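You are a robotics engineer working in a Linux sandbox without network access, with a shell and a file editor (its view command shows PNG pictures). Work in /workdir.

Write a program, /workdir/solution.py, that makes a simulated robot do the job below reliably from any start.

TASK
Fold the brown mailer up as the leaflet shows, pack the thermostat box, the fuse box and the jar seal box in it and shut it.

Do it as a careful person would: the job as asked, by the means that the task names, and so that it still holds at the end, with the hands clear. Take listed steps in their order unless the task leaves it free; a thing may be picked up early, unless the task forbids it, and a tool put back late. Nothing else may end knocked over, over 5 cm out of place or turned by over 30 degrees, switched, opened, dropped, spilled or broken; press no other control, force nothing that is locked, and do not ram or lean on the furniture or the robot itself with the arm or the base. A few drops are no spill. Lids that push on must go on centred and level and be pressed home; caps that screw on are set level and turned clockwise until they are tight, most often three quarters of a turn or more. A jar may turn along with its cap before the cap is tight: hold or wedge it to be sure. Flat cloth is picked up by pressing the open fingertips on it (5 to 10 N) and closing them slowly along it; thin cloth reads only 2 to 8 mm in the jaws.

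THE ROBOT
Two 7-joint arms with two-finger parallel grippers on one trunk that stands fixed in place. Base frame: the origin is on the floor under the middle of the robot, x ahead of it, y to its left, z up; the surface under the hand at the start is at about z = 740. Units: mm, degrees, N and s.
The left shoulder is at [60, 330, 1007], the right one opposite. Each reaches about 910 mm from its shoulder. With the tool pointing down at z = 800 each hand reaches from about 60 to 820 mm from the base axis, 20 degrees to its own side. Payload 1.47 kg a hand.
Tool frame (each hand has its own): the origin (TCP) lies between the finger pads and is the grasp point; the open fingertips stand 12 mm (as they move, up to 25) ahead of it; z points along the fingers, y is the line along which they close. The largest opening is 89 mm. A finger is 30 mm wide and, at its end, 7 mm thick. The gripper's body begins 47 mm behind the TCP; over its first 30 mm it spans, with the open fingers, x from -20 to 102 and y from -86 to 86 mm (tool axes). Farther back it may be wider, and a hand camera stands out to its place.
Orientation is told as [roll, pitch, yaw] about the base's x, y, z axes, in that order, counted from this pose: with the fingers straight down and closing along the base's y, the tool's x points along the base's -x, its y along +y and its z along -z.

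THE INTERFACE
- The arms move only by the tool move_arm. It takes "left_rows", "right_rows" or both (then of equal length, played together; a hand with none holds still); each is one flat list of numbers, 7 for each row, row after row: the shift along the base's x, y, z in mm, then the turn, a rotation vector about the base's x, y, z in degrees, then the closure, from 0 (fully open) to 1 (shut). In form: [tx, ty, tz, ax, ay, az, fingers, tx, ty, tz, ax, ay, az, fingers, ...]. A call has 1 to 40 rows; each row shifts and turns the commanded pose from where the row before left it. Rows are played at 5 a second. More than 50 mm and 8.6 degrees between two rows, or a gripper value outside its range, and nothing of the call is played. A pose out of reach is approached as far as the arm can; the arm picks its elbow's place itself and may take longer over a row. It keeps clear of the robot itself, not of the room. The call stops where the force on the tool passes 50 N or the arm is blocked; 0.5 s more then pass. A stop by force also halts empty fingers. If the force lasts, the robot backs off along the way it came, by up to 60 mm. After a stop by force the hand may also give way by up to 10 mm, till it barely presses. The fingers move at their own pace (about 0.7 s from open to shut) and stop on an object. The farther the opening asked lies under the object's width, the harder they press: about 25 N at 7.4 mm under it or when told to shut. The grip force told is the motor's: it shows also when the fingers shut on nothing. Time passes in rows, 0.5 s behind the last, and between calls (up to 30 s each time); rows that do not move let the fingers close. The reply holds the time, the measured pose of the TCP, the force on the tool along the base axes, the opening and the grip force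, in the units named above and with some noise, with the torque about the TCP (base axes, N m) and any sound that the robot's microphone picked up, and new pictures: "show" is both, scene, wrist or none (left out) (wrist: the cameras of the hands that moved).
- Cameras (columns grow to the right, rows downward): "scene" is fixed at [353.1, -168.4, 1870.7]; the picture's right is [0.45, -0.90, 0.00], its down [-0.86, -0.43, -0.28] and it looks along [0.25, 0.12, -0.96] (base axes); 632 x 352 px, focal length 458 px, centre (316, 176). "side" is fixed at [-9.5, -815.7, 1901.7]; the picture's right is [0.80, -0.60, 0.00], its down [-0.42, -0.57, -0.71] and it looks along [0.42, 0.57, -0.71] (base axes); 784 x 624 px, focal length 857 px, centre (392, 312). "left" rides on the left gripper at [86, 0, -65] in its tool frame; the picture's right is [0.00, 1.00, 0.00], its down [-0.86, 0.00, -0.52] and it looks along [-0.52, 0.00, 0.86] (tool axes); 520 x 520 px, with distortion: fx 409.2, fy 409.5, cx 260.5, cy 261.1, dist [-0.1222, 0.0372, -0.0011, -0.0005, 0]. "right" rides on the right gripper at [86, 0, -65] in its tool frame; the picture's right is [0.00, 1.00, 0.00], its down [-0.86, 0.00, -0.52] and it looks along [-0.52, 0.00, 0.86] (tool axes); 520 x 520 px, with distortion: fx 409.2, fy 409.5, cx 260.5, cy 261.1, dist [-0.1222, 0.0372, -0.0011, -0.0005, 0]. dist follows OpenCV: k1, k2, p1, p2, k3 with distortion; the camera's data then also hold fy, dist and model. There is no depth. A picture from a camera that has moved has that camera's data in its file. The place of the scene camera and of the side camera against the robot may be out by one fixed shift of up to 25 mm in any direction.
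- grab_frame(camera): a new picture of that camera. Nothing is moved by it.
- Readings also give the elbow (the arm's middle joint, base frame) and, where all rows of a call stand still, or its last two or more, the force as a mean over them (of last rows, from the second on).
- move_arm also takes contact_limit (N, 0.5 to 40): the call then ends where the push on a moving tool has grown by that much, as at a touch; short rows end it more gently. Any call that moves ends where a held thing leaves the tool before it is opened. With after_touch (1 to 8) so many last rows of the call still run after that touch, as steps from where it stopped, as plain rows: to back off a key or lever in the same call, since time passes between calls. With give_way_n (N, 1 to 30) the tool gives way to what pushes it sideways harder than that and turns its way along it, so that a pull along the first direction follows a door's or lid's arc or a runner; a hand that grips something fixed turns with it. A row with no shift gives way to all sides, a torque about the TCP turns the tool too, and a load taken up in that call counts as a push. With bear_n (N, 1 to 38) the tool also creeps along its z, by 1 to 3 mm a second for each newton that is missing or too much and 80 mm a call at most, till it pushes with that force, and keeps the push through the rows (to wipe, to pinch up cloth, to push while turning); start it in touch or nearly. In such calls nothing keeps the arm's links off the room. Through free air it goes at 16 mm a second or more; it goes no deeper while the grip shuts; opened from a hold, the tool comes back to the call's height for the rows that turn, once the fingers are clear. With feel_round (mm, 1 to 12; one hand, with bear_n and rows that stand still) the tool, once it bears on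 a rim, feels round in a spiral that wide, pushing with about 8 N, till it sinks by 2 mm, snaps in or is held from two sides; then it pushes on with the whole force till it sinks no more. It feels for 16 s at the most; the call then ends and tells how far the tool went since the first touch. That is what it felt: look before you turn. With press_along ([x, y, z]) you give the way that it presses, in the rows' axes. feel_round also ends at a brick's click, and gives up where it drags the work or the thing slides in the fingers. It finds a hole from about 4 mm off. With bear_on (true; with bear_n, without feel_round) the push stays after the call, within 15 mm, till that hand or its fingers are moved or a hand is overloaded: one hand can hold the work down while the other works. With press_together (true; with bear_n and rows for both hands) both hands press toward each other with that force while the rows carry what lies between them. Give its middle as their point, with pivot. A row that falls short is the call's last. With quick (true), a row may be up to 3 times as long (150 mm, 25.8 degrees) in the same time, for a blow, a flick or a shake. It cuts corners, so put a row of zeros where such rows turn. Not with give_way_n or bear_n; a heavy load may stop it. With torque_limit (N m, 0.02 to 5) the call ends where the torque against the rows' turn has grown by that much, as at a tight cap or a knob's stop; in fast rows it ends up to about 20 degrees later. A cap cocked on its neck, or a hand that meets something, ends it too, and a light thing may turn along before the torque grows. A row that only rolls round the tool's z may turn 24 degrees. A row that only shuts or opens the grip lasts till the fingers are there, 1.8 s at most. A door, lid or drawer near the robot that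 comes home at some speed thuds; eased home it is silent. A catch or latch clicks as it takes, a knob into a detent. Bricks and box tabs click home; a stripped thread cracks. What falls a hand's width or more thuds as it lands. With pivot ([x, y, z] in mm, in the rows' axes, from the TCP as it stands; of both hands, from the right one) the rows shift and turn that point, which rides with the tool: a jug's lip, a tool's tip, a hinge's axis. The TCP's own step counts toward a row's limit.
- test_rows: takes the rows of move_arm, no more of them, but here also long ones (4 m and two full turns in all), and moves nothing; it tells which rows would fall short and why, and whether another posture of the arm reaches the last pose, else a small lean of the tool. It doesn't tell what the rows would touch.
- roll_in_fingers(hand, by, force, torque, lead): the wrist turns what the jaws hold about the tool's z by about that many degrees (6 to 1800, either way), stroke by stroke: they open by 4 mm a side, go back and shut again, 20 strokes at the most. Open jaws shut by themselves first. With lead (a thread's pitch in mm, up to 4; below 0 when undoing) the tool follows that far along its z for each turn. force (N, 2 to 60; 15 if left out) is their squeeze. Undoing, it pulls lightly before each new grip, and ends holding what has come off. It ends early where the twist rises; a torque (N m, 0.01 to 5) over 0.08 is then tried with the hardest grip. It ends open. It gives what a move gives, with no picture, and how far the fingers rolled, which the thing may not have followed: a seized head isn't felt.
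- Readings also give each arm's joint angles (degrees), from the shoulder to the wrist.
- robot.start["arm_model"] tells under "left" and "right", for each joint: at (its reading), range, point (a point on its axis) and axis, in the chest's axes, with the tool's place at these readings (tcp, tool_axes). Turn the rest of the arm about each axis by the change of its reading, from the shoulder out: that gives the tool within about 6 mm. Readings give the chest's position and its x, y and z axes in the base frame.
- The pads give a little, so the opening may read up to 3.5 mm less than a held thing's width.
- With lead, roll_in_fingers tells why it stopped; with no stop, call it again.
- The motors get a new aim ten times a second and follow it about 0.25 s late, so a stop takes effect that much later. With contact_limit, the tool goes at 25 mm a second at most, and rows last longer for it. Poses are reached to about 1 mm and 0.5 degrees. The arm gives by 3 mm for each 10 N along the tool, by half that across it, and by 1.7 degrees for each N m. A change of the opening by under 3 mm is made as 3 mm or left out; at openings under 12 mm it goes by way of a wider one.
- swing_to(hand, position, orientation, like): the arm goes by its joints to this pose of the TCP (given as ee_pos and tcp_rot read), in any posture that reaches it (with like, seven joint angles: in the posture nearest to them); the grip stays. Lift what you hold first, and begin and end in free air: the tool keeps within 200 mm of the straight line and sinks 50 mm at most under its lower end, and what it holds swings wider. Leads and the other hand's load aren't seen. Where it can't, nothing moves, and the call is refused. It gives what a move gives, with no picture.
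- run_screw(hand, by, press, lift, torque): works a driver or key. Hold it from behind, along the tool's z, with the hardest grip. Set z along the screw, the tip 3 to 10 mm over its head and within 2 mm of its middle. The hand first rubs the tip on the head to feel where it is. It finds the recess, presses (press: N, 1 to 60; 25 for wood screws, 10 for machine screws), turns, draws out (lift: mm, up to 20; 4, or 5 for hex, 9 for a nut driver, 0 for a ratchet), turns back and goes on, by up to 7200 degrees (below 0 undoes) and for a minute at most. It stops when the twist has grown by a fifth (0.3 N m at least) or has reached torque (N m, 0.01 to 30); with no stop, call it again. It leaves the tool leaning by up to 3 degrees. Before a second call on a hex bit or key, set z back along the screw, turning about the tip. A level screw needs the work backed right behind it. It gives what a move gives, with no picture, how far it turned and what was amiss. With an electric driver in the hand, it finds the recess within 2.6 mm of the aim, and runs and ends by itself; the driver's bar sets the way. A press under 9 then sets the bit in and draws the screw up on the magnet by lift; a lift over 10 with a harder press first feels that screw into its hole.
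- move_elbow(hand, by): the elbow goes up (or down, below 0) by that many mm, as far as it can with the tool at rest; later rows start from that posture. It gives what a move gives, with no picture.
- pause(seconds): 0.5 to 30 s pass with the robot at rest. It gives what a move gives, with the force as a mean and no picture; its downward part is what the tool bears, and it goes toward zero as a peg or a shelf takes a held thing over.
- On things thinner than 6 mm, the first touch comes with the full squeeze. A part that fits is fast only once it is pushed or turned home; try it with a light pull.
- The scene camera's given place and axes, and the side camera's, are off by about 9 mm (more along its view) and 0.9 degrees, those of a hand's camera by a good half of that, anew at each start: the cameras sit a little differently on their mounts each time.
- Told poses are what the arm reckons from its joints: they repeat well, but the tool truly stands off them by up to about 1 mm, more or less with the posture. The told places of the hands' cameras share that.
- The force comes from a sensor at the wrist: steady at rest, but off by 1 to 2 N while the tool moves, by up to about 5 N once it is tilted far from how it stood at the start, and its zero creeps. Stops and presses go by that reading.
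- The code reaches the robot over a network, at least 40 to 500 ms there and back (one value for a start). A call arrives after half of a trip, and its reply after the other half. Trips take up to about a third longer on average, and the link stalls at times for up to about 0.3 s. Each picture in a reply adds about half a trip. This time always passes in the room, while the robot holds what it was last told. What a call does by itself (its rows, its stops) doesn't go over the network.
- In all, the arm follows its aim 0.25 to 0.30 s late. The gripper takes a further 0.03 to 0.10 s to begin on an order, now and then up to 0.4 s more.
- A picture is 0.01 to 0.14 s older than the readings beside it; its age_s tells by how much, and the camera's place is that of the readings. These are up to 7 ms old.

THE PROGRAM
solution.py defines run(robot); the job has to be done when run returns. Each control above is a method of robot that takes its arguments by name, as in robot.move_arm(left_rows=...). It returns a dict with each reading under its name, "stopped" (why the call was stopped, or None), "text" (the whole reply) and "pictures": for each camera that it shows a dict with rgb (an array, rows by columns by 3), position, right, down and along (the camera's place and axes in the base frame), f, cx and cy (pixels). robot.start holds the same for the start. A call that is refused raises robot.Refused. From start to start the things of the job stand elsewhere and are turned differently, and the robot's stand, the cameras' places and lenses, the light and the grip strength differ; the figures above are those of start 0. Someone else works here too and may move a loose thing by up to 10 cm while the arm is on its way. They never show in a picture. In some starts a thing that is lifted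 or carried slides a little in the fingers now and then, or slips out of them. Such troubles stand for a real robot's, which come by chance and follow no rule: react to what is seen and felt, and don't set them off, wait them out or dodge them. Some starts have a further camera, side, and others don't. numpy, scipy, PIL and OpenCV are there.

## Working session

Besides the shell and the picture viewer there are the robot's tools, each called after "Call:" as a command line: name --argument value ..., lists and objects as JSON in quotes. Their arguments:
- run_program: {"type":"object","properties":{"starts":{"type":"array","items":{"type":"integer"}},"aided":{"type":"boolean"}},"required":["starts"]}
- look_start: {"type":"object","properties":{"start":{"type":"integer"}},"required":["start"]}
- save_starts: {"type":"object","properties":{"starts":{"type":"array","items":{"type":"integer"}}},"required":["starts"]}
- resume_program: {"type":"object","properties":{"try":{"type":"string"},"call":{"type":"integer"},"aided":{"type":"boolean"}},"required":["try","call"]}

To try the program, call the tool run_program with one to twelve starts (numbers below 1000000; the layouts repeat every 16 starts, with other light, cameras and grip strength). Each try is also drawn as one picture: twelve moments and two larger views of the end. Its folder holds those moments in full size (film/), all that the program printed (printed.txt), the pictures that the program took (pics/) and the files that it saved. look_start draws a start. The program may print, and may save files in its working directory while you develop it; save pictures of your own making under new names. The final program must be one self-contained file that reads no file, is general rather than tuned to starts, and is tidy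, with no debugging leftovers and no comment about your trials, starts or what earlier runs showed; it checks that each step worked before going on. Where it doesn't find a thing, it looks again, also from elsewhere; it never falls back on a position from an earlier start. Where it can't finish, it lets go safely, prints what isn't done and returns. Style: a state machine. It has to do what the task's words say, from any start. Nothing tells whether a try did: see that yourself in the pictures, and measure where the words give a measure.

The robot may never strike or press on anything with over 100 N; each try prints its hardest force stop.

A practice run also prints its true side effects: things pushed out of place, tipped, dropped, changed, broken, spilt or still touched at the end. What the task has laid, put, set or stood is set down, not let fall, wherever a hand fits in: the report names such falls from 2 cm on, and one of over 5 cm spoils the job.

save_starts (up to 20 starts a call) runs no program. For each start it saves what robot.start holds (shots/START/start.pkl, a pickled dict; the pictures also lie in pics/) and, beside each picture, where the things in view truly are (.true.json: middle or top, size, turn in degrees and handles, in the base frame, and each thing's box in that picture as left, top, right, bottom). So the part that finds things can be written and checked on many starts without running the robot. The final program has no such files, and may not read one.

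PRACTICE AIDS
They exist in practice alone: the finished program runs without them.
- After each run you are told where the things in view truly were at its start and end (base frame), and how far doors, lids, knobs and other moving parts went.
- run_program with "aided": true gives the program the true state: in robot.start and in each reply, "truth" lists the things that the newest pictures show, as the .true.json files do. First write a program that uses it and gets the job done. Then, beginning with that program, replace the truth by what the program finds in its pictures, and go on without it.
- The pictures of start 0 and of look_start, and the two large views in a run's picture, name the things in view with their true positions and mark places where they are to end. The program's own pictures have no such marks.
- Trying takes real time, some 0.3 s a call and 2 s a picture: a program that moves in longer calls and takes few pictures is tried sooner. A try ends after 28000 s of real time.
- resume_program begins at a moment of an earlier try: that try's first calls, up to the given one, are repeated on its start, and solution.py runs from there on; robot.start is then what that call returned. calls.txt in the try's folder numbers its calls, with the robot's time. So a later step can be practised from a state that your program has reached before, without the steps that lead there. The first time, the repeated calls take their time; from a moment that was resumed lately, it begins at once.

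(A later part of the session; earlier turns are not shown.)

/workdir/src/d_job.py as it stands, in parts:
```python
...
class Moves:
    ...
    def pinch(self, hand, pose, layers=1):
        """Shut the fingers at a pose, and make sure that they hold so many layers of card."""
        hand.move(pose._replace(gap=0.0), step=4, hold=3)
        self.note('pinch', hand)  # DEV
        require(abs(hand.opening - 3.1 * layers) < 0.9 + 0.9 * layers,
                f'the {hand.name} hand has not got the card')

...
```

Call:
run_program --starts '[0,13]' --aided true

```text
start 0: the program ran to its end; ended at 1047 s after 447 calls; force stops 0; side effects: none; picture: runs/059_start0/film.png
truly, at the start (base frame, mm): brown mailer middle [551.0, 137.0, 741.0], turned -112.0 degrees; thermostat box middle [724.0, -325.0, 758.0], turned -130.0 degrees; brown mailer inside top [555.0, 135.0, 743.0], turned -112.0 degrees; fuse box middle [663.0, -273.0, 758.0], turned -130.0 degrees; jar seal box middle [602.0, -222.0, 758.0], turned -130.0 degrees; brown mailer front wall middle [480.0, 166.0, 741.0], turned to 0.0 degrees (shut 90.0, open 0.0); brown mailer right front ear middle [438.0, 63.0, 741.0], turned to -0.0 degrees (shut 90.0, open 0.0); brown mailer left front ear middle [523.0, 268.0, 741.0], turned to -0.0 degrees (shut 90.0, open 0.0); brown mailer right outer wall middle [505.0, 23.0, 741.0], turned to -0.0 degrees (shut 90.0, open 0.0); brown mailer right wall top middle [493.0, -7.0, 741.0], turned to -0.0 degrees (shut 90.0, open 0.0); brown mailer left outer wall middle [598.0, 250.0, 741.0], turned to -0.0 degrees (shut 90.0, open 0.0); brown mailer back wall middle [624.0, 107.0, 741.0], turned to -0.0 degrees (shut 90.0, open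 0.0); brown mailer right inner wall middle [481.0, -36.0, 741.0], turned to -0.0 degrees (shut 90.0, open 0.0); brown mailer left wall top middle [610.0, 280.0, 741.0], turned to -0.0 degrees (shut 90.0, open 0.0); brown mailer right back ear middle [580.0, 5.0, 741.0], turned to 0.0 degrees (shut 90.0, open 0.0); brown mailer left back ear middle [664.0, 210.0, 741.0], turned to 0.0 degrees (shut 90.0, open 0.0)
truly, at the end (base frame, mm): brown mailer middle [583.0, 114.0, 741.0], turned -88.0 degrees; thermostat box middle [584.0, 120.0, 751.0], turned -178.0 degrees; brown mailer inside top [587.0, 114.0, 743.0], turned -88.0 degrees; fuse box middle [584.0, 163.0, 751.0], turned -180.0 degrees; jar seal box middle [587.0, 71.0, 751.0], turned -178.0 degrees; brown mailer left wall top middle [580.0, 204.0, 799.0], turned to 90.7 degrees (shut 90.0, open 0.0); brown mailer right wall top middle [586.0, 24.0, 799.0], turned to 92.9 degrees (shut 90.0, open 0.0); brown mailer right front ear middle [558.0, 23.0, 769.0], turned to 89.4 degrees (shut 90.0, open 0.0); brown mailer left outer wall middle [580.0, 207.0, 771.0], turned to 89.5 degrees (shut 90.0, open 0.0); brown mailer right outer wall middle [586.0, 20.0, 771.0], turned to 89.5 degrees (shut 90.0, open 0.0); brown mailer left lid wing middle [582.0, 196.0, 776.0], turned to 88.9 degrees (shut 90.0, open 0.0); brown mailer right lid wing middle [587.0, 32.0, 776.0], turned to 91.9 degrees (shut 90.0, open 0.0); brown mailer left front ear middle [552.0, 203.0, 769.0], turned to 89.4 degrees (shut 90.0, open 0.0); brown mailer left inner wall middle [580.0, 200.0, 771.0], turned to 88.6 degrees (shut 90.0, open 0.0); brown mailer right inner wall middle [586.0, 27.0, 771.0], turned to 86.4 degrees (shut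 90.0, open 0.0); brown mailer left back ear middle [607.0, 205.0, 769.0], turned to 89.4 degrees (shut 90.0, open 0.0)
truly, parts that move: brown mailer front wall turns from 90 (shut) to 0 (open) degrees: 0 at the start, 0 to 149.7 on the way, 89.1 at the end; brown mailer right front ear turns from 90 (shut) to 0 (open) degrees: -0 at the start, -38.1 to 156.6 on the way, 89.4 at the end; brown mailer left front ear turns from 90 (shut) to 0 (open) degrees: -0 at the start, -38.1 to 154.3 on the way, 89.4 at the end; brown mailer right outer wall turns from 90 (shut) to 0 (open) degrees: -0 at the start, -0 to 90.4 on the way, 89.5 at the end; brown mailer right wall top turns from 90 (shut) to 0 (open) degrees: -0 at the start, -0 to 98.5 on the way, 92.9 at the end; brown mailer left outer wall turns from 90 (shut) to 0 (open) degrees: -0 at the start, -0 to 90.4 on the way, 89.5 at the end; brown mailer back wall turns from 90 (shut) to 0 (open) degrees: -0 at the start, -0.1 to 164 on the way, 91.3 at the end; brown mailer right inner wall turns from 90 (shut) to 0 (open) degrees: -0 at the start, -0 to 111.1 on the way, 86.4 at the end
back wall: the left hand has not got the card
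shut: the lid does not stay shut
The mailer is folded, packed and shut.

start 13: the program ran to its end; ended at 895 s after 399 calls; force stops 0; side effects: none; picture: runs/059_start13/film.png
truly, at the start (base frame, mm): brown mailer middle [655.0, 239.0, 741.0], turned -91.0 degrees; thermostat box middle [724.0, -70.0, 758.0], turned -7.0 degrees; brown mailer inside top [659.0, 239.0, 743.0], turned -91.0 degrees; fuse box middle [715.0, -150.0, 758.0], turned -7.0 degrees; jar seal box middle [706.0, -229.0, 758.0], turned -7.0 degrees; brown mailer front wall middle [577.0, 241.0, 741.0], turned to 0.0 degrees (shut 90.0, open 0.0); brown mailer right front ear middle [575.0, 130.0, 741.0], turned to -0.0 degrees (shut 90.0, open 0.0); brown mailer left front ear middle [581.0, 352.0, 741.0], turned to -0.0 degrees (shut 90.0, open 0.0); brown mailer right outer wall middle [652.0, 117.0, 741.0], turned to -0.0 degrees (shut 90.0, open 0.0); brown mailer right wall top middle [651.0, 84.0, 741.0], turned to -0.0 degrees (shut 90.0, open 0.0); brown mailer left outer wall middle [658.0, 362.0, 741.0], turned to -0.0 degrees (shut 90.0, open 0.0); brown mailer right inner wall middle [650.0, 53.0, 741.0], turned to -0.0 degrees (shut 90.0, open 0.0); brown mailer left wall top middle [659.0, 394.0, 741.0], turned to -0.0 degrees (shut 90.0, open 0.0); brown mailer back wall middle [733.0, 237.0, 741.0], turned to -0.0 degrees (shut 90.0, open 0.0); yellow plug middle [680.0, -566.0, 746.0], turned 90.0 degrees; brown mailer right back ear middle [728.0, 126.0, 741.0], turned to 0.0 degrees (shut 90.0, open 0.0)
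truly, at the end (base frame, mm): brown mailer middle [601.0, 129.0, 741.0], turned -89.0 degrees; thermostat box middle [603.0, 134.0, 751.0], turned 1.0 degrees; brown mailer inside top [605.0, 130.0, 743.0], turned -89.0 degrees; fuse box middle [603.0, 176.0, 751.0], turned 0.0 degrees; jar seal box middle [603.0, 87.0, 751.0], turned 1.0 degrees; brown mailer left wall top middle [600.0, 220.0, 799.0], turned to 92.6 degrees (shut 90.0, open 0.0); brown mailer right wall top middle [602.0, 39.0, 799.0], turned to 92.4 degrees (shut 90.0, open 0.0); brown mailer right front ear middle [574.0, 39.0, 769.0], turned to 89.4 degrees (shut 90.0, open 0.0); brown mailer left outer wall middle [600.0, 223.0, 771.0], turned to 89.5 degrees (shut 90.0, open 0.0); brown mailer left lid wing middle [601.0, 212.0, 776.0], turned to 88.9 degrees (shut 90.0, open 0.0); brown mailer right outer wall middle [602.0, 36.0, 771.0], turned to 89.5 degrees (shut 90.0, open 0.0); brown mailer right lid wing middle [603.0, 47.0, 776.0], turned to 88.9 degrees (shut 90.0, open 0.0); brown mailer left inner wall middle [600.0, 216.0, 771.0], turned to 86.7 degrees (shut 90.0, open 0.0); brown mailer left front ear middle [572.0, 219.0, 769.0], turned to 89.4 degrees (shut 90.0, open 0.0); brown mailer right inner wall middle [602.0, 43.0, 771.0], turned to 86.8 degrees (shut 90.0, open 0.0); brown mailer left back ear middle [627.0, 220.0, 769.0], turned to 89.4 degrees (shut 90.0, open 0.0)
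truly, parts that move: brown mailer front wall turns from 90 (shut) to 0 (open) degrees: 0 at the start, 0 to 147.4 on the way, 89.1 at the end; brown mailer right front ear turns from 90 (shut) to 0 (open) degrees: -0 at the start, -28.7 to 160 on the way, 89.4 at the end; brown mailer left front ear turns from 90 (shut) to 0 (open) degrees: -0 at the start, -28.7 to 154.5 on the way, 89.4 at the end; brown mailer right outer wall turns from 90 (shut) to 0 (open) degrees: -0 at the start, -0 to 90.4 on the way, 89.5 at the end; brown mailer right wall top turns from 90 (shut) to 0 (open) degrees: -0 at the start, -0 to 98.2 on the way, 92.4 at the end; brown mailer left outer wall turns from 90 (shut) to 0 (open) degrees: -0 at the start, -0 to 90.4 on the way, 89.5 at the end; brown mailer right inner wall turns from 90 (shut) to 0 (open) degrees: -0 at the start, -0 to 109.1 on the way, 86.8 at the end; brown mailer left wall top turns from 90 (shut) to 0 (open) degrees: -0 at the start, -0 to 94.8 on the way, 92.6 at the end
shut: the lid does not stay shut
The mailer is folded, packed and shut.
```

```bash
cd /workdir
cp -r src src_ok3; sed -n '/STATE tuck/,$p' runs/059_start13/full.txt | cut -c1-180
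```

```text
STATE tuck t=638 #279 
    see p61 sl [604.9 132.2   2.4] err [-3.1 -0.8 -0.6] 0.95 
pinch t=650 #285 l [-6.3 89.8 45.1] F [-0.1  0.7 -0.2] gap 9.5 
    see p63 sr [603.6 132.4   1.9] err [-2.4  0.4 -0.1] 0.96 
pinch t=669 #291 r [ 56.7 -55.7 180.4] F [-0.3  0.1 -0.3] gap 2.7 
    SWING right t=687 [   6.2   10.     0.   129.5   88.5   49.2 -122.8] -> [ -19.5    1.    31.7  129.4   89.    50.  -122.8] [ 0.5  0.3 -0.2] None
    see p65 sr [603.8 131.8   2.1] err [-3.2 -0.2  0.1] 0.97 TK=62
STATE right_wing t=687 #299 
    see p67 sr [603.7 131.9   2.1] err [-3.3 -0.1  0.1] 0.97 
wing squeezed t=706 #307 r [ 49.9 -55.9 113.2] F [-0.7  0.3 -0.4] gap 11.2 
    see p69 sr [603.9 131.7   2. ] err [-3.1 -0.3 -0. ] 0.98 wR=90
STATE left_wing t=713 #312 
    see p71 sr [604.9 130.    2. ] err [-2.1 -2.   0. ] 0.98 
pinch t=726 #318 r [ -5.9 -89.2  43.9] F [0.  1.1 0. ] gap 9.5 
    SWING left t=740 [  25.4   10.     0.    98.4   48.    82.1 -119.9] -> [  -6.7   26.2  -24.6   96.5   66.8   98.5 -128.6] [0.  0.  0.2] None
    see p73 sl [606.9 131.4   2.3] err [-0.1  0.4  0.3] 0.98 
wing squeezed t=758 #331 l [ 49.7  56.8 114. ] F [-0.1 -1.5 -0.4] gap 10.9 
    see p75 sl [606.9 131.5   2.2] err [-0.1  0.5  0.2] 0.99 wL=90
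STATE shut t=764 #336 
    SWING right t=778 [   6.1   10.     0.   128.6   86.6   47.7 -122.1] -> [  17.1    1.4   -5.3  128.5   88.2   50.3 -122.1] [0.4 0.  0.4] None
    see p77 slr [604.9 131.    1.6] err [-2.1  0.  -0.4] 0.95 
    see p80 sl [604.3 130.3   1.7] err [-2.7 -0.7 -0.3] 0.97 
tuck squeezed t=791 #350 l [ 49.2  -0.4 127.8] F [ 0.4 -0.2  0. ] gap 13.6 
56 t=798 #352 l [-13.8  -0.8  91.3] F [-0.  -0.2  5.1] gap 32.8 
      true ([605.0, 130.0, 741.0], 2.0) B=91 F=90 LI=87 LID=50 LT=93 RI=87 RT=92 TK=124 eRF=89 wL=88 wR=88
66 t=800 #354 l [-15.   -1.3  78. ] F [ 0.2 -0.8  3.7] gap 36.7 
      true ([607.0, 130.0, 741.0], 2.0) B=91 F=90 LI=87 LID=61 LT=93 RI=87 RT=92 TK=122 eRF=89 wL=88 wR=88
lid pressed t=809 #359 l [-19.3  -0.6  57.9] F [-4.5  0.7 11.8] gap 0.0 
    see p84 slr [593.1 130.8   0.8] err [-1.9  0.8 -0.2] 0.96 TK=91 LID=83 wR=84/89
shut: the lid does not stay shut
STATE shut t=838 #370 
    see p87 slr [593.2 130.3   0.7] err [-1.8  0.3 -0.3] 0.96 TK=93 LID=82 wR=84/89
    see p90 slr [593.2 130.3   0.7] err [-1.8  0.3 -0.3] 0.97 wR=84/89
    see p93 sl [594.1 129.5   0.7] err [-0.9 -0.5 -0.3] 0.99 TK=92/88 LID=83/91 wR=84/89
tuck squeezed t=870 #385 l [-24.3  -0.8  66.9] F [ 0.7  0.1 -0.4] gap 13.6 
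56 t=878 #387 l [-14.   -0.7  87.8] F [ 0.2  0.1 -0.1] gap 33.7 
      true ([612.0, 129.0, 741.0], 1.0) B=91 F=90 LID=79 LT=93 RI=87 RT=92 TK=100 eLF=89 eRF=89 wL=89 wR=89
66 t=880 #389 l [-15.3  -1.1  75.1] F [0.1 0.1 0. ] gap 36.4 
      true ([612.0, 129.0, 741.0], 1.0) B=91 F=90 LID=79 LT=93 RI=87 RT=92 TK=100 eLF=89 eRF=89 wL=89 wR=89
lid pressed t=889 #394 l [-19.8  -0.8  57.2] F [-3.5  1.6 12.2] gap 0.0 
    see p97 slr [598.6 129.4   0.1] err [-2.4  0.4 -0.9] 0.96 TK=88 LID=88 eRF=85/89 wR=84/89
The mailer is folded, packed and shut.
```

View /workdir/runs/059_start13/film.png

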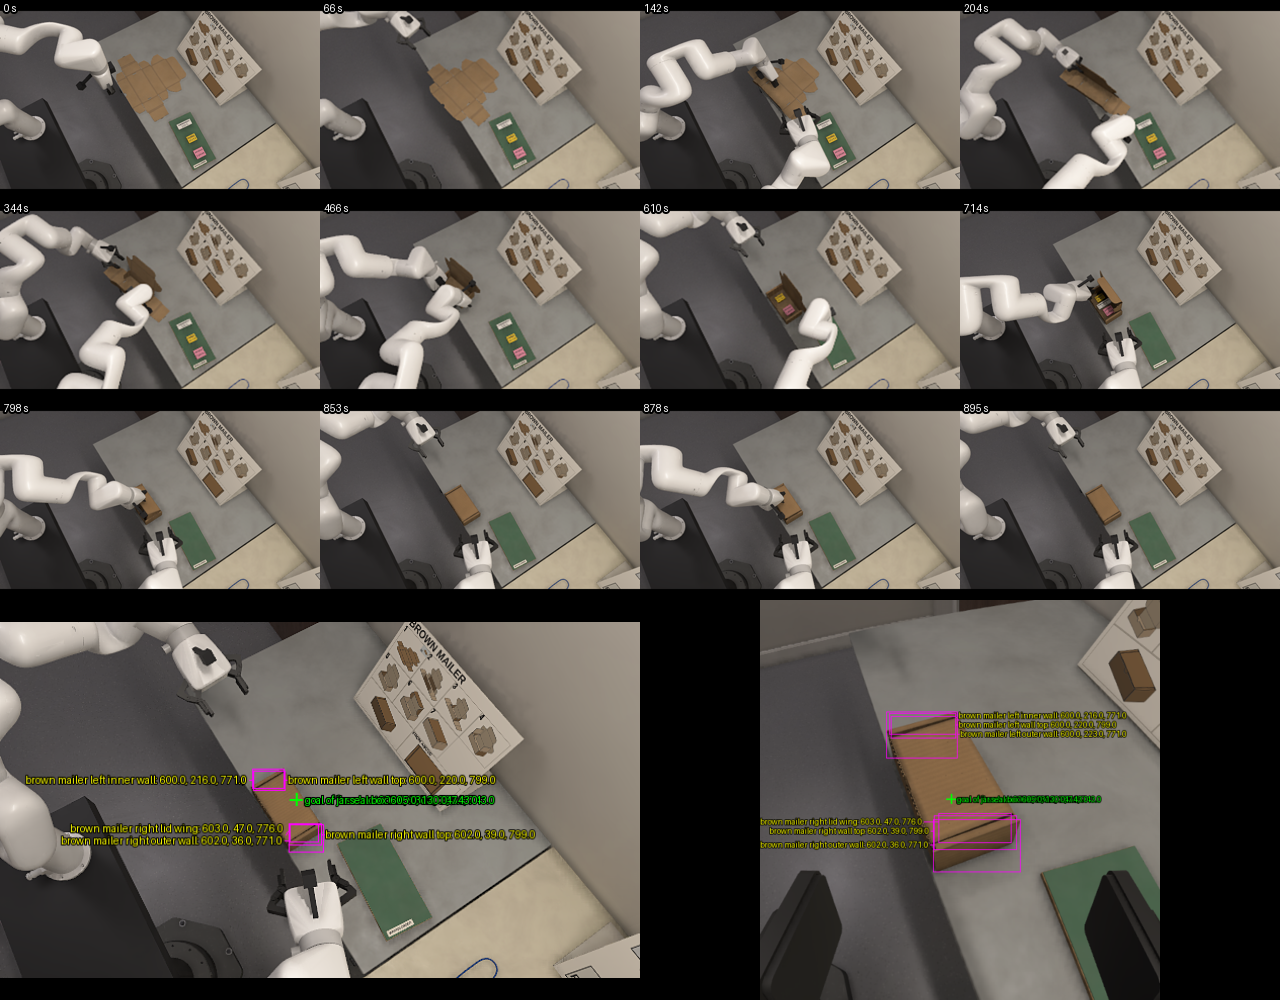

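```bash
cd /workdir && wc -l src/*.py && cat src/g_lid.py
```

```text
  135 src/a_geometry.py
  273 src/b_hands.py
  171 src/c_1fit.py
  133 src/c_2eyes.py
  106 src/c_3eyes.py
  168 src/d_job.py
  177 src/e_fold.py
  135 src/f_pack.py
   78 src/g_lid.py
  212 src/h_states.py
 1588 total


# ---------------------------------------------------------------------------------- the lid

class Closing(Moves):
    """Bend the lid's flaps and lead them into the tray."""

    def lid_folds(self, **others):
        return {'back': self.eyes.fold('back'), 'lid': self.eyes.fold('lid'), **others}

    def crease_tuck(self, hand):
        """Pinch the end of the tuck flap and roll it round its hinge."""
        def grip(fold, gap=0.0):
            folds = self.lid_folds(tuck=fold)
            axes = turn(W, hand.side * 72) @ upright(180 + 90 * hand.side, 0, 90)
            return Pose(panel_point('tuck', folds, 228, hand.side * 56), panel_pose('tuck', folds)[0] @ axes, gap)

        first = self.eyes.fold('tuck')
        hand.travel(drawn_back(grip(first, 46.0), 60), 190)
        hand.move(grip(first, 46.0), step=12)
        self.pinch(hand, grip(first))
        hand.move(*[grip(fold) for fold in np.linspace(first, 125, 21)], hold=2)
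        hand.move(*[grip(fold) for fold in np.arange(117, 70, -7.5)], hold=1)
        self.release(hand, 24.0, 95.0)
        self.eyes.state['tuck'] = 66.0

    def fold_wing(self, hand):
        """Sweep a wing round its hinge with the shut fingers, then squeeze it to the lid."""
        folds = self.lid_folds()
        axes = turn(V, 90 - folds['back'] - folds['lid']) @ upright(hand.side * 90, hand.side * 90, 75)

        def at(inward, outward, gap):
            return pad_on(panel_point('lid', folds, 161, hand.side * (81 + outward), inward), axes, gap, U)

        sweep = (-12, 34), (10, 30), (26, 19), (32, 3), (30, -12), (22, -26)
        hand.travel(at(-34, 85, 0.0), 130)
        hand.move(at(-34, 34, 0.0), step=15)
        hand.move(*[at(*place, 0.0) for place in sweep], step=7, hold=1)
        hand.move(at(30, 0, 0.0), at(28, 32, 0.0), at(28, 32, 56.0), step=12, hold=2)
        hand.move(at(30, 0, 56.0), at(28, -24, 56.0), step=7)
        hand.move(at(9, -24, 10.5), step=4, hold=3)
        self.note('wing squeezed', hand)  # DEV
        hand.move(at(26, -24, 50.0), step=6, hold=1)
        hand.move(at(26, 8, 50.0), at(20, 70, 50.0), step=15)
        self.eyes.state['wing', hand.side] = 88.0

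    def lead_lid_in(self, hand):
        """Take the lid and the bent tuck flap between the fingertips and lead the flap in."""
        def on_lid(lid, behind):
            return panel_point('lid', {'back': 90, 'lid': lid}, 202.5 - behind, 0, -CARD / 2)

        def wedge(lid):
            lean = min(lid, np.interp(lid, [10, 66], [10, 22]))
            halves = np.radians([lid - lean, 53 - lid + lean])
            depth = 31 * np.cos(halves[1])
            gap = np.sum(depth * np.tan(halves) + CARD / 2 / np.cos(halves))
            return pad_on(on_lid(lid, depth / np.cos(halves[0])), upright(90, 180, lean), gap, -U)

        first = self.eyes.fold('lid') + self.eyes.fold('back') - 90
        closed = wedge(first)
        wide = shifted(closed._replace(gap=54.0), -2 * U)
        self.approach(hand, drawn_back(wide, 55), 230)
        hand.move(drawn_back(wide, -10), step=6)
        hand.move(pad_on(on_lid(first, 27), closed.axes, 14.0, -U), step=4, hold=3)
        self.note('tuck squeezed', hand)  # DEV
        hand.move(pad_on(on_lid(first, 24), closed.axes, 30.0, -U), closed, step=4, hold=2)
        hand.move(*[wedge(lid) for lid in np.linspace(first, 56, 20)[1:]], hold=1)
        self.note('56', hand, True)  # DEV
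        hand.move(*[wedge(lid) for lid in np.linspace(56, 66, 5)[1:]], hold=1)
        self.note('66', hand, True)  # DEV
        hand.move(*[pad_on(on_lid(67, 40), upright(90, 180, lean), gap, -U)
                    for lean, gap in ((16, 46), (8, 54), (0, 64))], hold=1)
        hand.move(*[pad_on(on_lid(lid, 40), upright(90), 64.0, -U) for lid in np.linspace(67, 88, 9)[1:]], hold=1)
        hand.move(Pose(on_lid(88, 25), upright(90), 0.0), step=4, hold=2)
        hand.bear(-W, 12.0, hold=8)
        self.note('lid pressed', hand)  # DEV
        hand.lift_off(60 * W)
        self.eyes.state.update({'lid': 90.0, 'tuck': 90.0})
```

```bash
cd /workdir && cat src/h_states.py && head -c 5000 runs/059_start0/full.txt
```

```text
# ---------------------------------------------------------------------------------- the job

class Job(Folding, Packing, Closing):
    """The state machine. Each state does one step, checks it and names the state to follow."""

    def __init__(self, robot):
        super().__init__(robot)
        self.packed = set()

    def run(self, state='survey'):
        tries, failed = Counter(), False
        while state != 'done':
            tries[state, len(self.packed)] += 1
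            if tries[state, len(self.packed)] > (7 if state == 'pack' else 4):
                self.back_off()
                print(f"Not done: {state.replace('_', ' ')} and the steps after it.")
                return
            try:
                self.note('STATE ' + state)  # DEV
                if failed and state != 'survey':
                    self.look(self.left, self.right, unsure=self.at_stake(state))
                state, failed = getattr(self, state)(), False
            except (StepFailed, self.rig.robot.Refused) as trouble:
                print(f"{state.replace('_', ' ')}: {trouble}")
                failed = True
                self.back_off()
        print('The mailer is folded, packed and shut.')

    def at_stake(self, state):
        """For each part that a state folds, the sets of folds that it may have."""
        side = LEFT if 'left' in state else RIGHT
        if state.endswith('_side'):
            return [[{(part, side): fold for part, fold in zip(SIDE_PARTS, folds)} for folds in SIDE_FOLDS]]
        names = {'front_wall': ['front'], 'back_wall': ['back', ('wing', LEFT)], 'tuck': ['tuck'],
                 'wing': [('wing', side)], 'shut': ['lid', 'tuck']}
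        return [[{name: fold} for fold in np.arange(-10, 101, 5.0)]
                for word, its in names.items() if word in state for name in its]

    def back_off(self):
        """Let go of everything and take both hands out of the way."""
        for hand in (self.right, self.left):
            try:
                hand.take_measured_pose()
                if hand.holds and abs(hand.opening - hand.holds) < 4:
                    hand.touch(-hand.pose.tip[2] * W, 3.0, step=3.0)
                hand.holds = 0
                hand.try_move(hand.pose._replace(gap=min(hand.opening + 20, FULL_GAP)), hold=1)
                hand.try_move(drawn_back(hand.pose, 70), step=15)
                self.park(hand)
            except (StepFailed, self.rig.robot.Refused) as trouble:
                print(f'backing off: {trouble}')
        self.holding.clear()

    def check(self, state, *hands):
        """Look at the folds that a state has changed."""
        self.look(*hands, unsure=self.at_stake(state))

    def stands(self, name, angle=UPRIGHT):
        return self.eyes.fold(name) > angle

    def survey(self):
        eyes = self.eyes
        if not eyes.find_blank(eyes.view('scene')):
            self.park(self.left)
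            self.park(self.right)
            if not eyes.find_blank(eyes.view('scene')):
                self.left.wander(looking_at(vec(30, 0, 0), upright(60), 520), 230)
                require(eyes.find_blank(eyes.view('left')), 'the blank was not found')
        views = []
        for hand, rolls, lean in ((self.left, (40, 120, 200), 15), (self.right, (285, 185, 85), 25)):
            target = vec(50, hand.side * 60, 0)
            outward = azimuth(target - self.rig.frame.from_base(hand.shoulder))
            for roll in rolls:
                hand.wander(looking_at(target, upright(outward + roll, outward + 180, lean), 340), 150)
                views.append(eyes.view(hand.name))
            self.park(hand)
        eyes.calibrate(views + [eyes.view('scene')])
        return 'slide_to_edge'

    def slide_to_edge(self):
        for within in (6, 6, 9):
            if self.lies_at(*self.edge_place(), within):
                break
            self.drag(self.left, *self.edge_place())
            self.look(self.left)
        require(self.lies_at(*self.edge_place(), 12), "the blank does not follow to the table's edge")
        return 'front_wall'

    def front_wall(self):
        if not self.stands('front'):
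            self.look(self.left, self.right)
            self.pin(self.left)
            if not self.lies_at(*self.edge_place(), 14):
                self.left.lift_off(70 * W)
                return 'slide_to_edge'
            self.crease_front_wall(self.right)
            self.check('front_wall', self.right)
            require(self.stands('front'), 'the front wall has sprung back')
            self.hold_front_wall(self.right)
            self.left.lift_off(70 * W)
            self.left.travel(Pose(vec(100, 200, 100), upright(180), 50.0))
        return 'back_wall'

    def back_wall(self):
        if not self.stands('back', 80):
            self.hand_over(self.right)
            self.carry(self.right, *self.folding_place(20))
            self.look(self.left)
            self.crease_back_wall(self.left, self.right)
            self.check('back_wall', self.left, self.right)
            require(self.stands('back', 80), 'the back wall has sprung back')
        return 'right_ears'

    def ears(self, hand):
        holder = self.other(hand)
        self.hand_over(holder)
        self.carry(holder, *self.folding_place(15))
        self.look(hand)
        for end in ('back', 'front'):
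            if not self.stands((end + ' ear', hand.side), 55):
                self.fold_ear(hand, end)

    def right_ears(self):
        self.ears(self.right)
        return 'left_ears'

    def left_ears(self):
        self.ears(self.left)
        return 'left_side'

    def side(self, hand):
        holder = self.other(hand)
        if self.holding.get(holder) != 'front':
            self.hand_over(holder)
            self.carry(holder, *self.folding_place(15))
        self.look(hand)
        if not self.stands(('outer', hand.side), 82):
            self.roll_side_wall(hand, holder)
        self.lock_side_wall(hand)
        self.check(hand.name + '_side', hand)
        require(self.stands(('outer', hand.side), 82), 'the side wall has sprung back')

    def left_side(self):
        self.side(self.left)
        return 'right_side'

    def right_side(self):
        self.side(self.right)
        return 'slide_to_boxes'

    def slide_to_boxes(self):
        self.hand_over(self.left)
        self.carry(self.left, *self.packing_place())
        self.let_go(self.left)
        self.look(self.left, self.right)
        return 'pack'

    def pack(self):
        """Put one small box into the tray, or first to a place where it can be taken across."""
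        boxes = self.find_boxes([name for name in ITEMS if name not in self.packed])
        self.packed |= {name for name, box in boxes.items() if self.in_tray(box)}
        waiting = {name: box for name, box in boxes.items() if name not in self.packed}
        if waiting:
            grip = self.choose_grip(waiting)
            if not self.pick(grip, waiting.pop(grip.name)):
                print(f'pack: the {grip.name} is not where it was seen')
            elif grip.across:
                self.put_in(grip.name, grip.lean)
                self.packed.add(grip.name)
            else:
                self.bring_nearer(grip.lean, [frame_of(box).origin for box in waiting.values()])
        return 'pack' if len(self.packed) < len(ITEMS) else 'tuck'

    def tuck(self):
        if not self.stands('tuck', 50):
            self.hold_side_wall(self.left)
            self.look(self.right)
            self.crease_tuck(self.right)
            self.check('tuck', self.right)
            require(self.stands('tuck', 50), 'the tuck flap has sprung back')
        return 'right_wing'

    def wing(self, hand):
        if not self.stands(('wing', hand.side), 78):
            self.hold_side_wall(self.other(hand))
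            self.let_go(hand)
            self.look(hand)
            self.fold_wing(hand)
            self.check(hand.name + '_wing', hand)
            require(self.stands(('wing', hand.side), 78), 'the wing has sprung back')

    def right_wing(self):
        self.wing(self.right)
        return 'left_wing'

    def left_wing(self):
        self.wing(self.left)
        return 'shut'

    def shut(self):
        self.let_go(self.right)
        self.look(self.left, self.right)
        self.lead_lid_in(self.left)
        self.check('shut', self.left, self.right)
        require(self.stands('lid', 84), 'the lid does not stay shut')
        return 'done'


def run(robot):
    Job(robot).run()
STATE survey t=0 #0 
    calib [551.3 138.5 -22.6] err [ 0.3  1.5 -0.6] 0.00 
    edge 445.8 [ 657.1 -269.8  268.6  128.6  139.4]
STATE slide_to_edge t=42 #17 
    see p9 sl [550.6 137.6 -22.2] err [-0.4  0.6 -0.2] 0.95 
    SWING left t=75 [  41.2   10.     0.   121.8   61.5  100.2 -137.8] -> [   0.6    6.9  -44.7  122.2   58.4   95.9 -135.7] [-0.1  0.1 -0.3] None
    see p11 sl [501.6 201.6   8.9] err [ 0.6  1.6 -0.1] 0.95 
    see p13 sl [500.7 200.5   9.2] err [-0.3  0.5  0.2] 0.94 
    see p15 sl [513.9 202.7  11.3] err [-0.1  1.7  0.3] 0.96 
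STATE front_wall t=98 #45 
    SWING right t=110 [  14.3   10.     0.   132.1   85.2   43.9 -123.2] -> [  28.8   -1.4   -8.5  132.1   89.5   50.5 -123.8] [-0.2 -0.1 -0.5] None
    see p17 slr [513.  203.5  11.2] err [-1.   2.5  0.2] 0.90 
    see p20 sl [513.1 203.   11.1] err [-0.9  2.   0.1] 0.95 
pin t=130 #61 l [23.2 35.3  3.5] F [-0.8  0.4 21.7] gap 0.0 
front 144 t=150 #65 r [-15.8 -24.   28.7] F [-6.9 -2.2  6.9] gap 0.0 
front 148 t=152 #66 r [-13.8 -24.2  26.2] F [-8.8 -3.4  9.9] gap 0.0 
front 153 t=154 #67 r [-11.9 -24.   23.6] F [-10.2  -4.3  12.4] gap 0.0 
    see p22 sr [514.9 203.6  11.5] err [-1.1  2.6 -0.5] 0.96 F=84
    see p24 sr [516.4 203.   11.4] err [ 0.4  2.  -0.6] 0.99 
pinch t=181 #78 r [-52.8 -29.9  29.7] F [-1.8  2.  -0.1] gap 2.7 
STATE back_wall t=186 #81 
    see p26 sl [558.  204.1  19.7] err [ 1.   2.1 -0.3] 0.96 
pinch t=212 #92 l [131.3  89.6  10.7] F [-1.8 -2.7  0.1] gap 5.3 
back wall: the left hand has not got the card
STATE back_wall t=231 #98 
    SWING left t=240 [ 40.9  10.    0.  132.  -27.1  57.1 -64.4] -> [ 57.  -54.1 -83.8 132.7  13.9  53.5 -96.1] [ 0.   0.4 -0.4] None
    SWING right t=252 [ 10.9  10.    0.  115.9  21.6  29.2 -90.2] -> [ -15.4   18.5   33.4  110.8   70.2   55.  -117.3] [ 0.3 -0.1  0.7] None
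    see p28 slr [554.7 209.2  20.8] err [-0.3  2.2 -0.2] 0.89 B=0 wL=21
    see p31 sr [555.4 209.2  20.8] err [ 0.4  2.2 -0.2] 0.98 
pinch t=268 #111 r [-51.9 -30.1  31.1] F [ 0.4 -0.4  0. ] gap 2.7 
    SWING left t=272 [ 40.8  10.    0.  132.7  13.7  53.5 -96. ] -> [  -3.3    1.4  -38.1  127.6   61.9   86.  -131.4] [0.3 0.  0.2] None
    see p33 sl [558.5 207.6  20.4] err [1.5 1.6 0.4] 0.96 
pinch t=290 #122 l [131.6  90.   10.8] F [-2.  -1.3  0. ] gap 3.0 
back 140 t=310 #129 l [-17.8  92.8  54.8] F [ 4.1  2.7 24.4] gap 3.4 
back 146 t=312 #130 l [-20.4  92.9  50.4] F [ 2.7  5.9 27.1] gap 3.4 
back 155 t=314 #131 l [-23.7  93.3  43.7] F [ 2.4  5.9 22.6] gap 3.4 
back 158 t=316 #132 l [-25.5  93.1  39.7] F [ 5.3  2.4 20.4] gap 3.4 
back 156 t=318 #133 l [-26.8  93.   38.8] F [ 8.1  2.1 24.7] gap 4.2 
back 155 t=320 #134 l [-29.7  92.3  38.1] F [ 8.3  1.4 30.3] gap 4.2 
back 154 t=322 #135 l [-30.6  92.4  36.7] F [12.1  1.2 34.6] gap 4.9 
back pressed t=322 #135 l [-30.6  92.4  36.7] F [12.1  1.2 34.6] gap 4.9 
      true ([546.0, 204.0, 741.0], 17.0) B=164 F=76 LID=-22 eLB=-79 eLF=-17 wL=-35
    SWING left t=336 [  42.1   10.     0.   132.4   42.1   65.6 -118.2] -> [ -18.7   -0.3  -23.6  129.7   60.9   85.3 -131.2] [0.1 0.1 0.2] None
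    see p36 slr [576.4 210.9  35.3] err [-0.6  1.9 -0.7] 0.86 B=94 wL=-11
STATE right_ears t=343 #145 
    see p39 sl [577.2 209.4  35.3] err [ 0.2  0.4 -0.7] 0.93 
pinch t=359 #151 l [-55.8  29.9  30.4] F [-1.4  1.1 -0.6] gap 2.7 
    see p41 sr [554.6 207.2  14.7] err [-0.4  2.2 -0.3] 0.86 
   ear back [ 0.6 -1.3 -0.1]
   ear front [-0.9 -1.7  0. ]
STATE left_ears t=400 #170 
    see p43 sr [554.7 207.2  14.6] err [-0.3  2.2 -0.4] 0.98 
pinch t=420 #179 r [-50.5 -29.4  31.7] F [ 0.8  0.1 -0.1] gap 2.7 
    SWING left t=431 [  39.7   10.     0.   119.2   59.1   90.2 -131.7] -> [  -4.6   10.1  -38.3  118.8   62.4   94.4 -133.7] [-0.2  0.1  0. ] None
    see p45 sl [556.3 206.5  14.8] err [ 1.3  1.5 -0.2] 0.96 
   ear back [0.3 0.8 0.1]
   ear front [-0.8  1.2  0.1]
STATE left_side t=465 #198 
    see p47 sl [556.6 206.6  14.8] err [ 1.6  1.6 -0.2] 0.95 eLB=85/79
rolled t=499 #211 l [-0.7 88.4 32.5] F [-1.4  0.8  2.5] gap 10.6 ['heard: click']
pressed t=509 #217 l [-2.6 85.1 65.1] F [-7.2  0.1 17.6] gap 0.0 
    SWING left t=519 [  39.6   10.     0.   120.1   56.3   85.6 -129.5] -> [  -3.8    9.8  -38.9  119.1   62.7   93.8 -133.5] [-0.1  0.4 -0.2] None
    see p49 sl [556.8 206.2  14.5] err [0.8 2.2 0.5] 0.97 LO=88 LT=94 LI=85
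STATE right_side t=519 #222 
    see p51 sl [556.6 204.4  14.4] err [0.6 0.4 0.4] 0.99 
pinch t=540 #231 l [-49.2  29.9  31.4] F [ 0.7 -0.7  0. ] gap 2.7 
    see p53 sr [555.9 207.5  14.1] err [-1.1  2.5  0.1] 0.96 
rolled t=577 #244 r [ -1.2 -92.1  31.8] F [-0.9 -2.4  4. ] gap 11.0 
pressed t=589 #250 r [ -2.9 -85.5  63.7] F [-4.4 -1.2 18.2] gap 0.0 ['heard: click']
    see p55 sr [555.3 207.7  14. ] err [-0.7  2.7 -1. ] 0.96 RO=90 RT=94 RI=85
STATE slide_to_boxes t=595 #254 
    see p57 slr [569.3 114.2   3.3] err [-0.7  2.2 -0.7] 0.92 
STATE pack t=614 #263 
    spot thermostat box p60 [ 724.3 -323.7  750.    49.6] 0.62 [ 0.3  1.3 -0.4]
    spot fuse box p6
```

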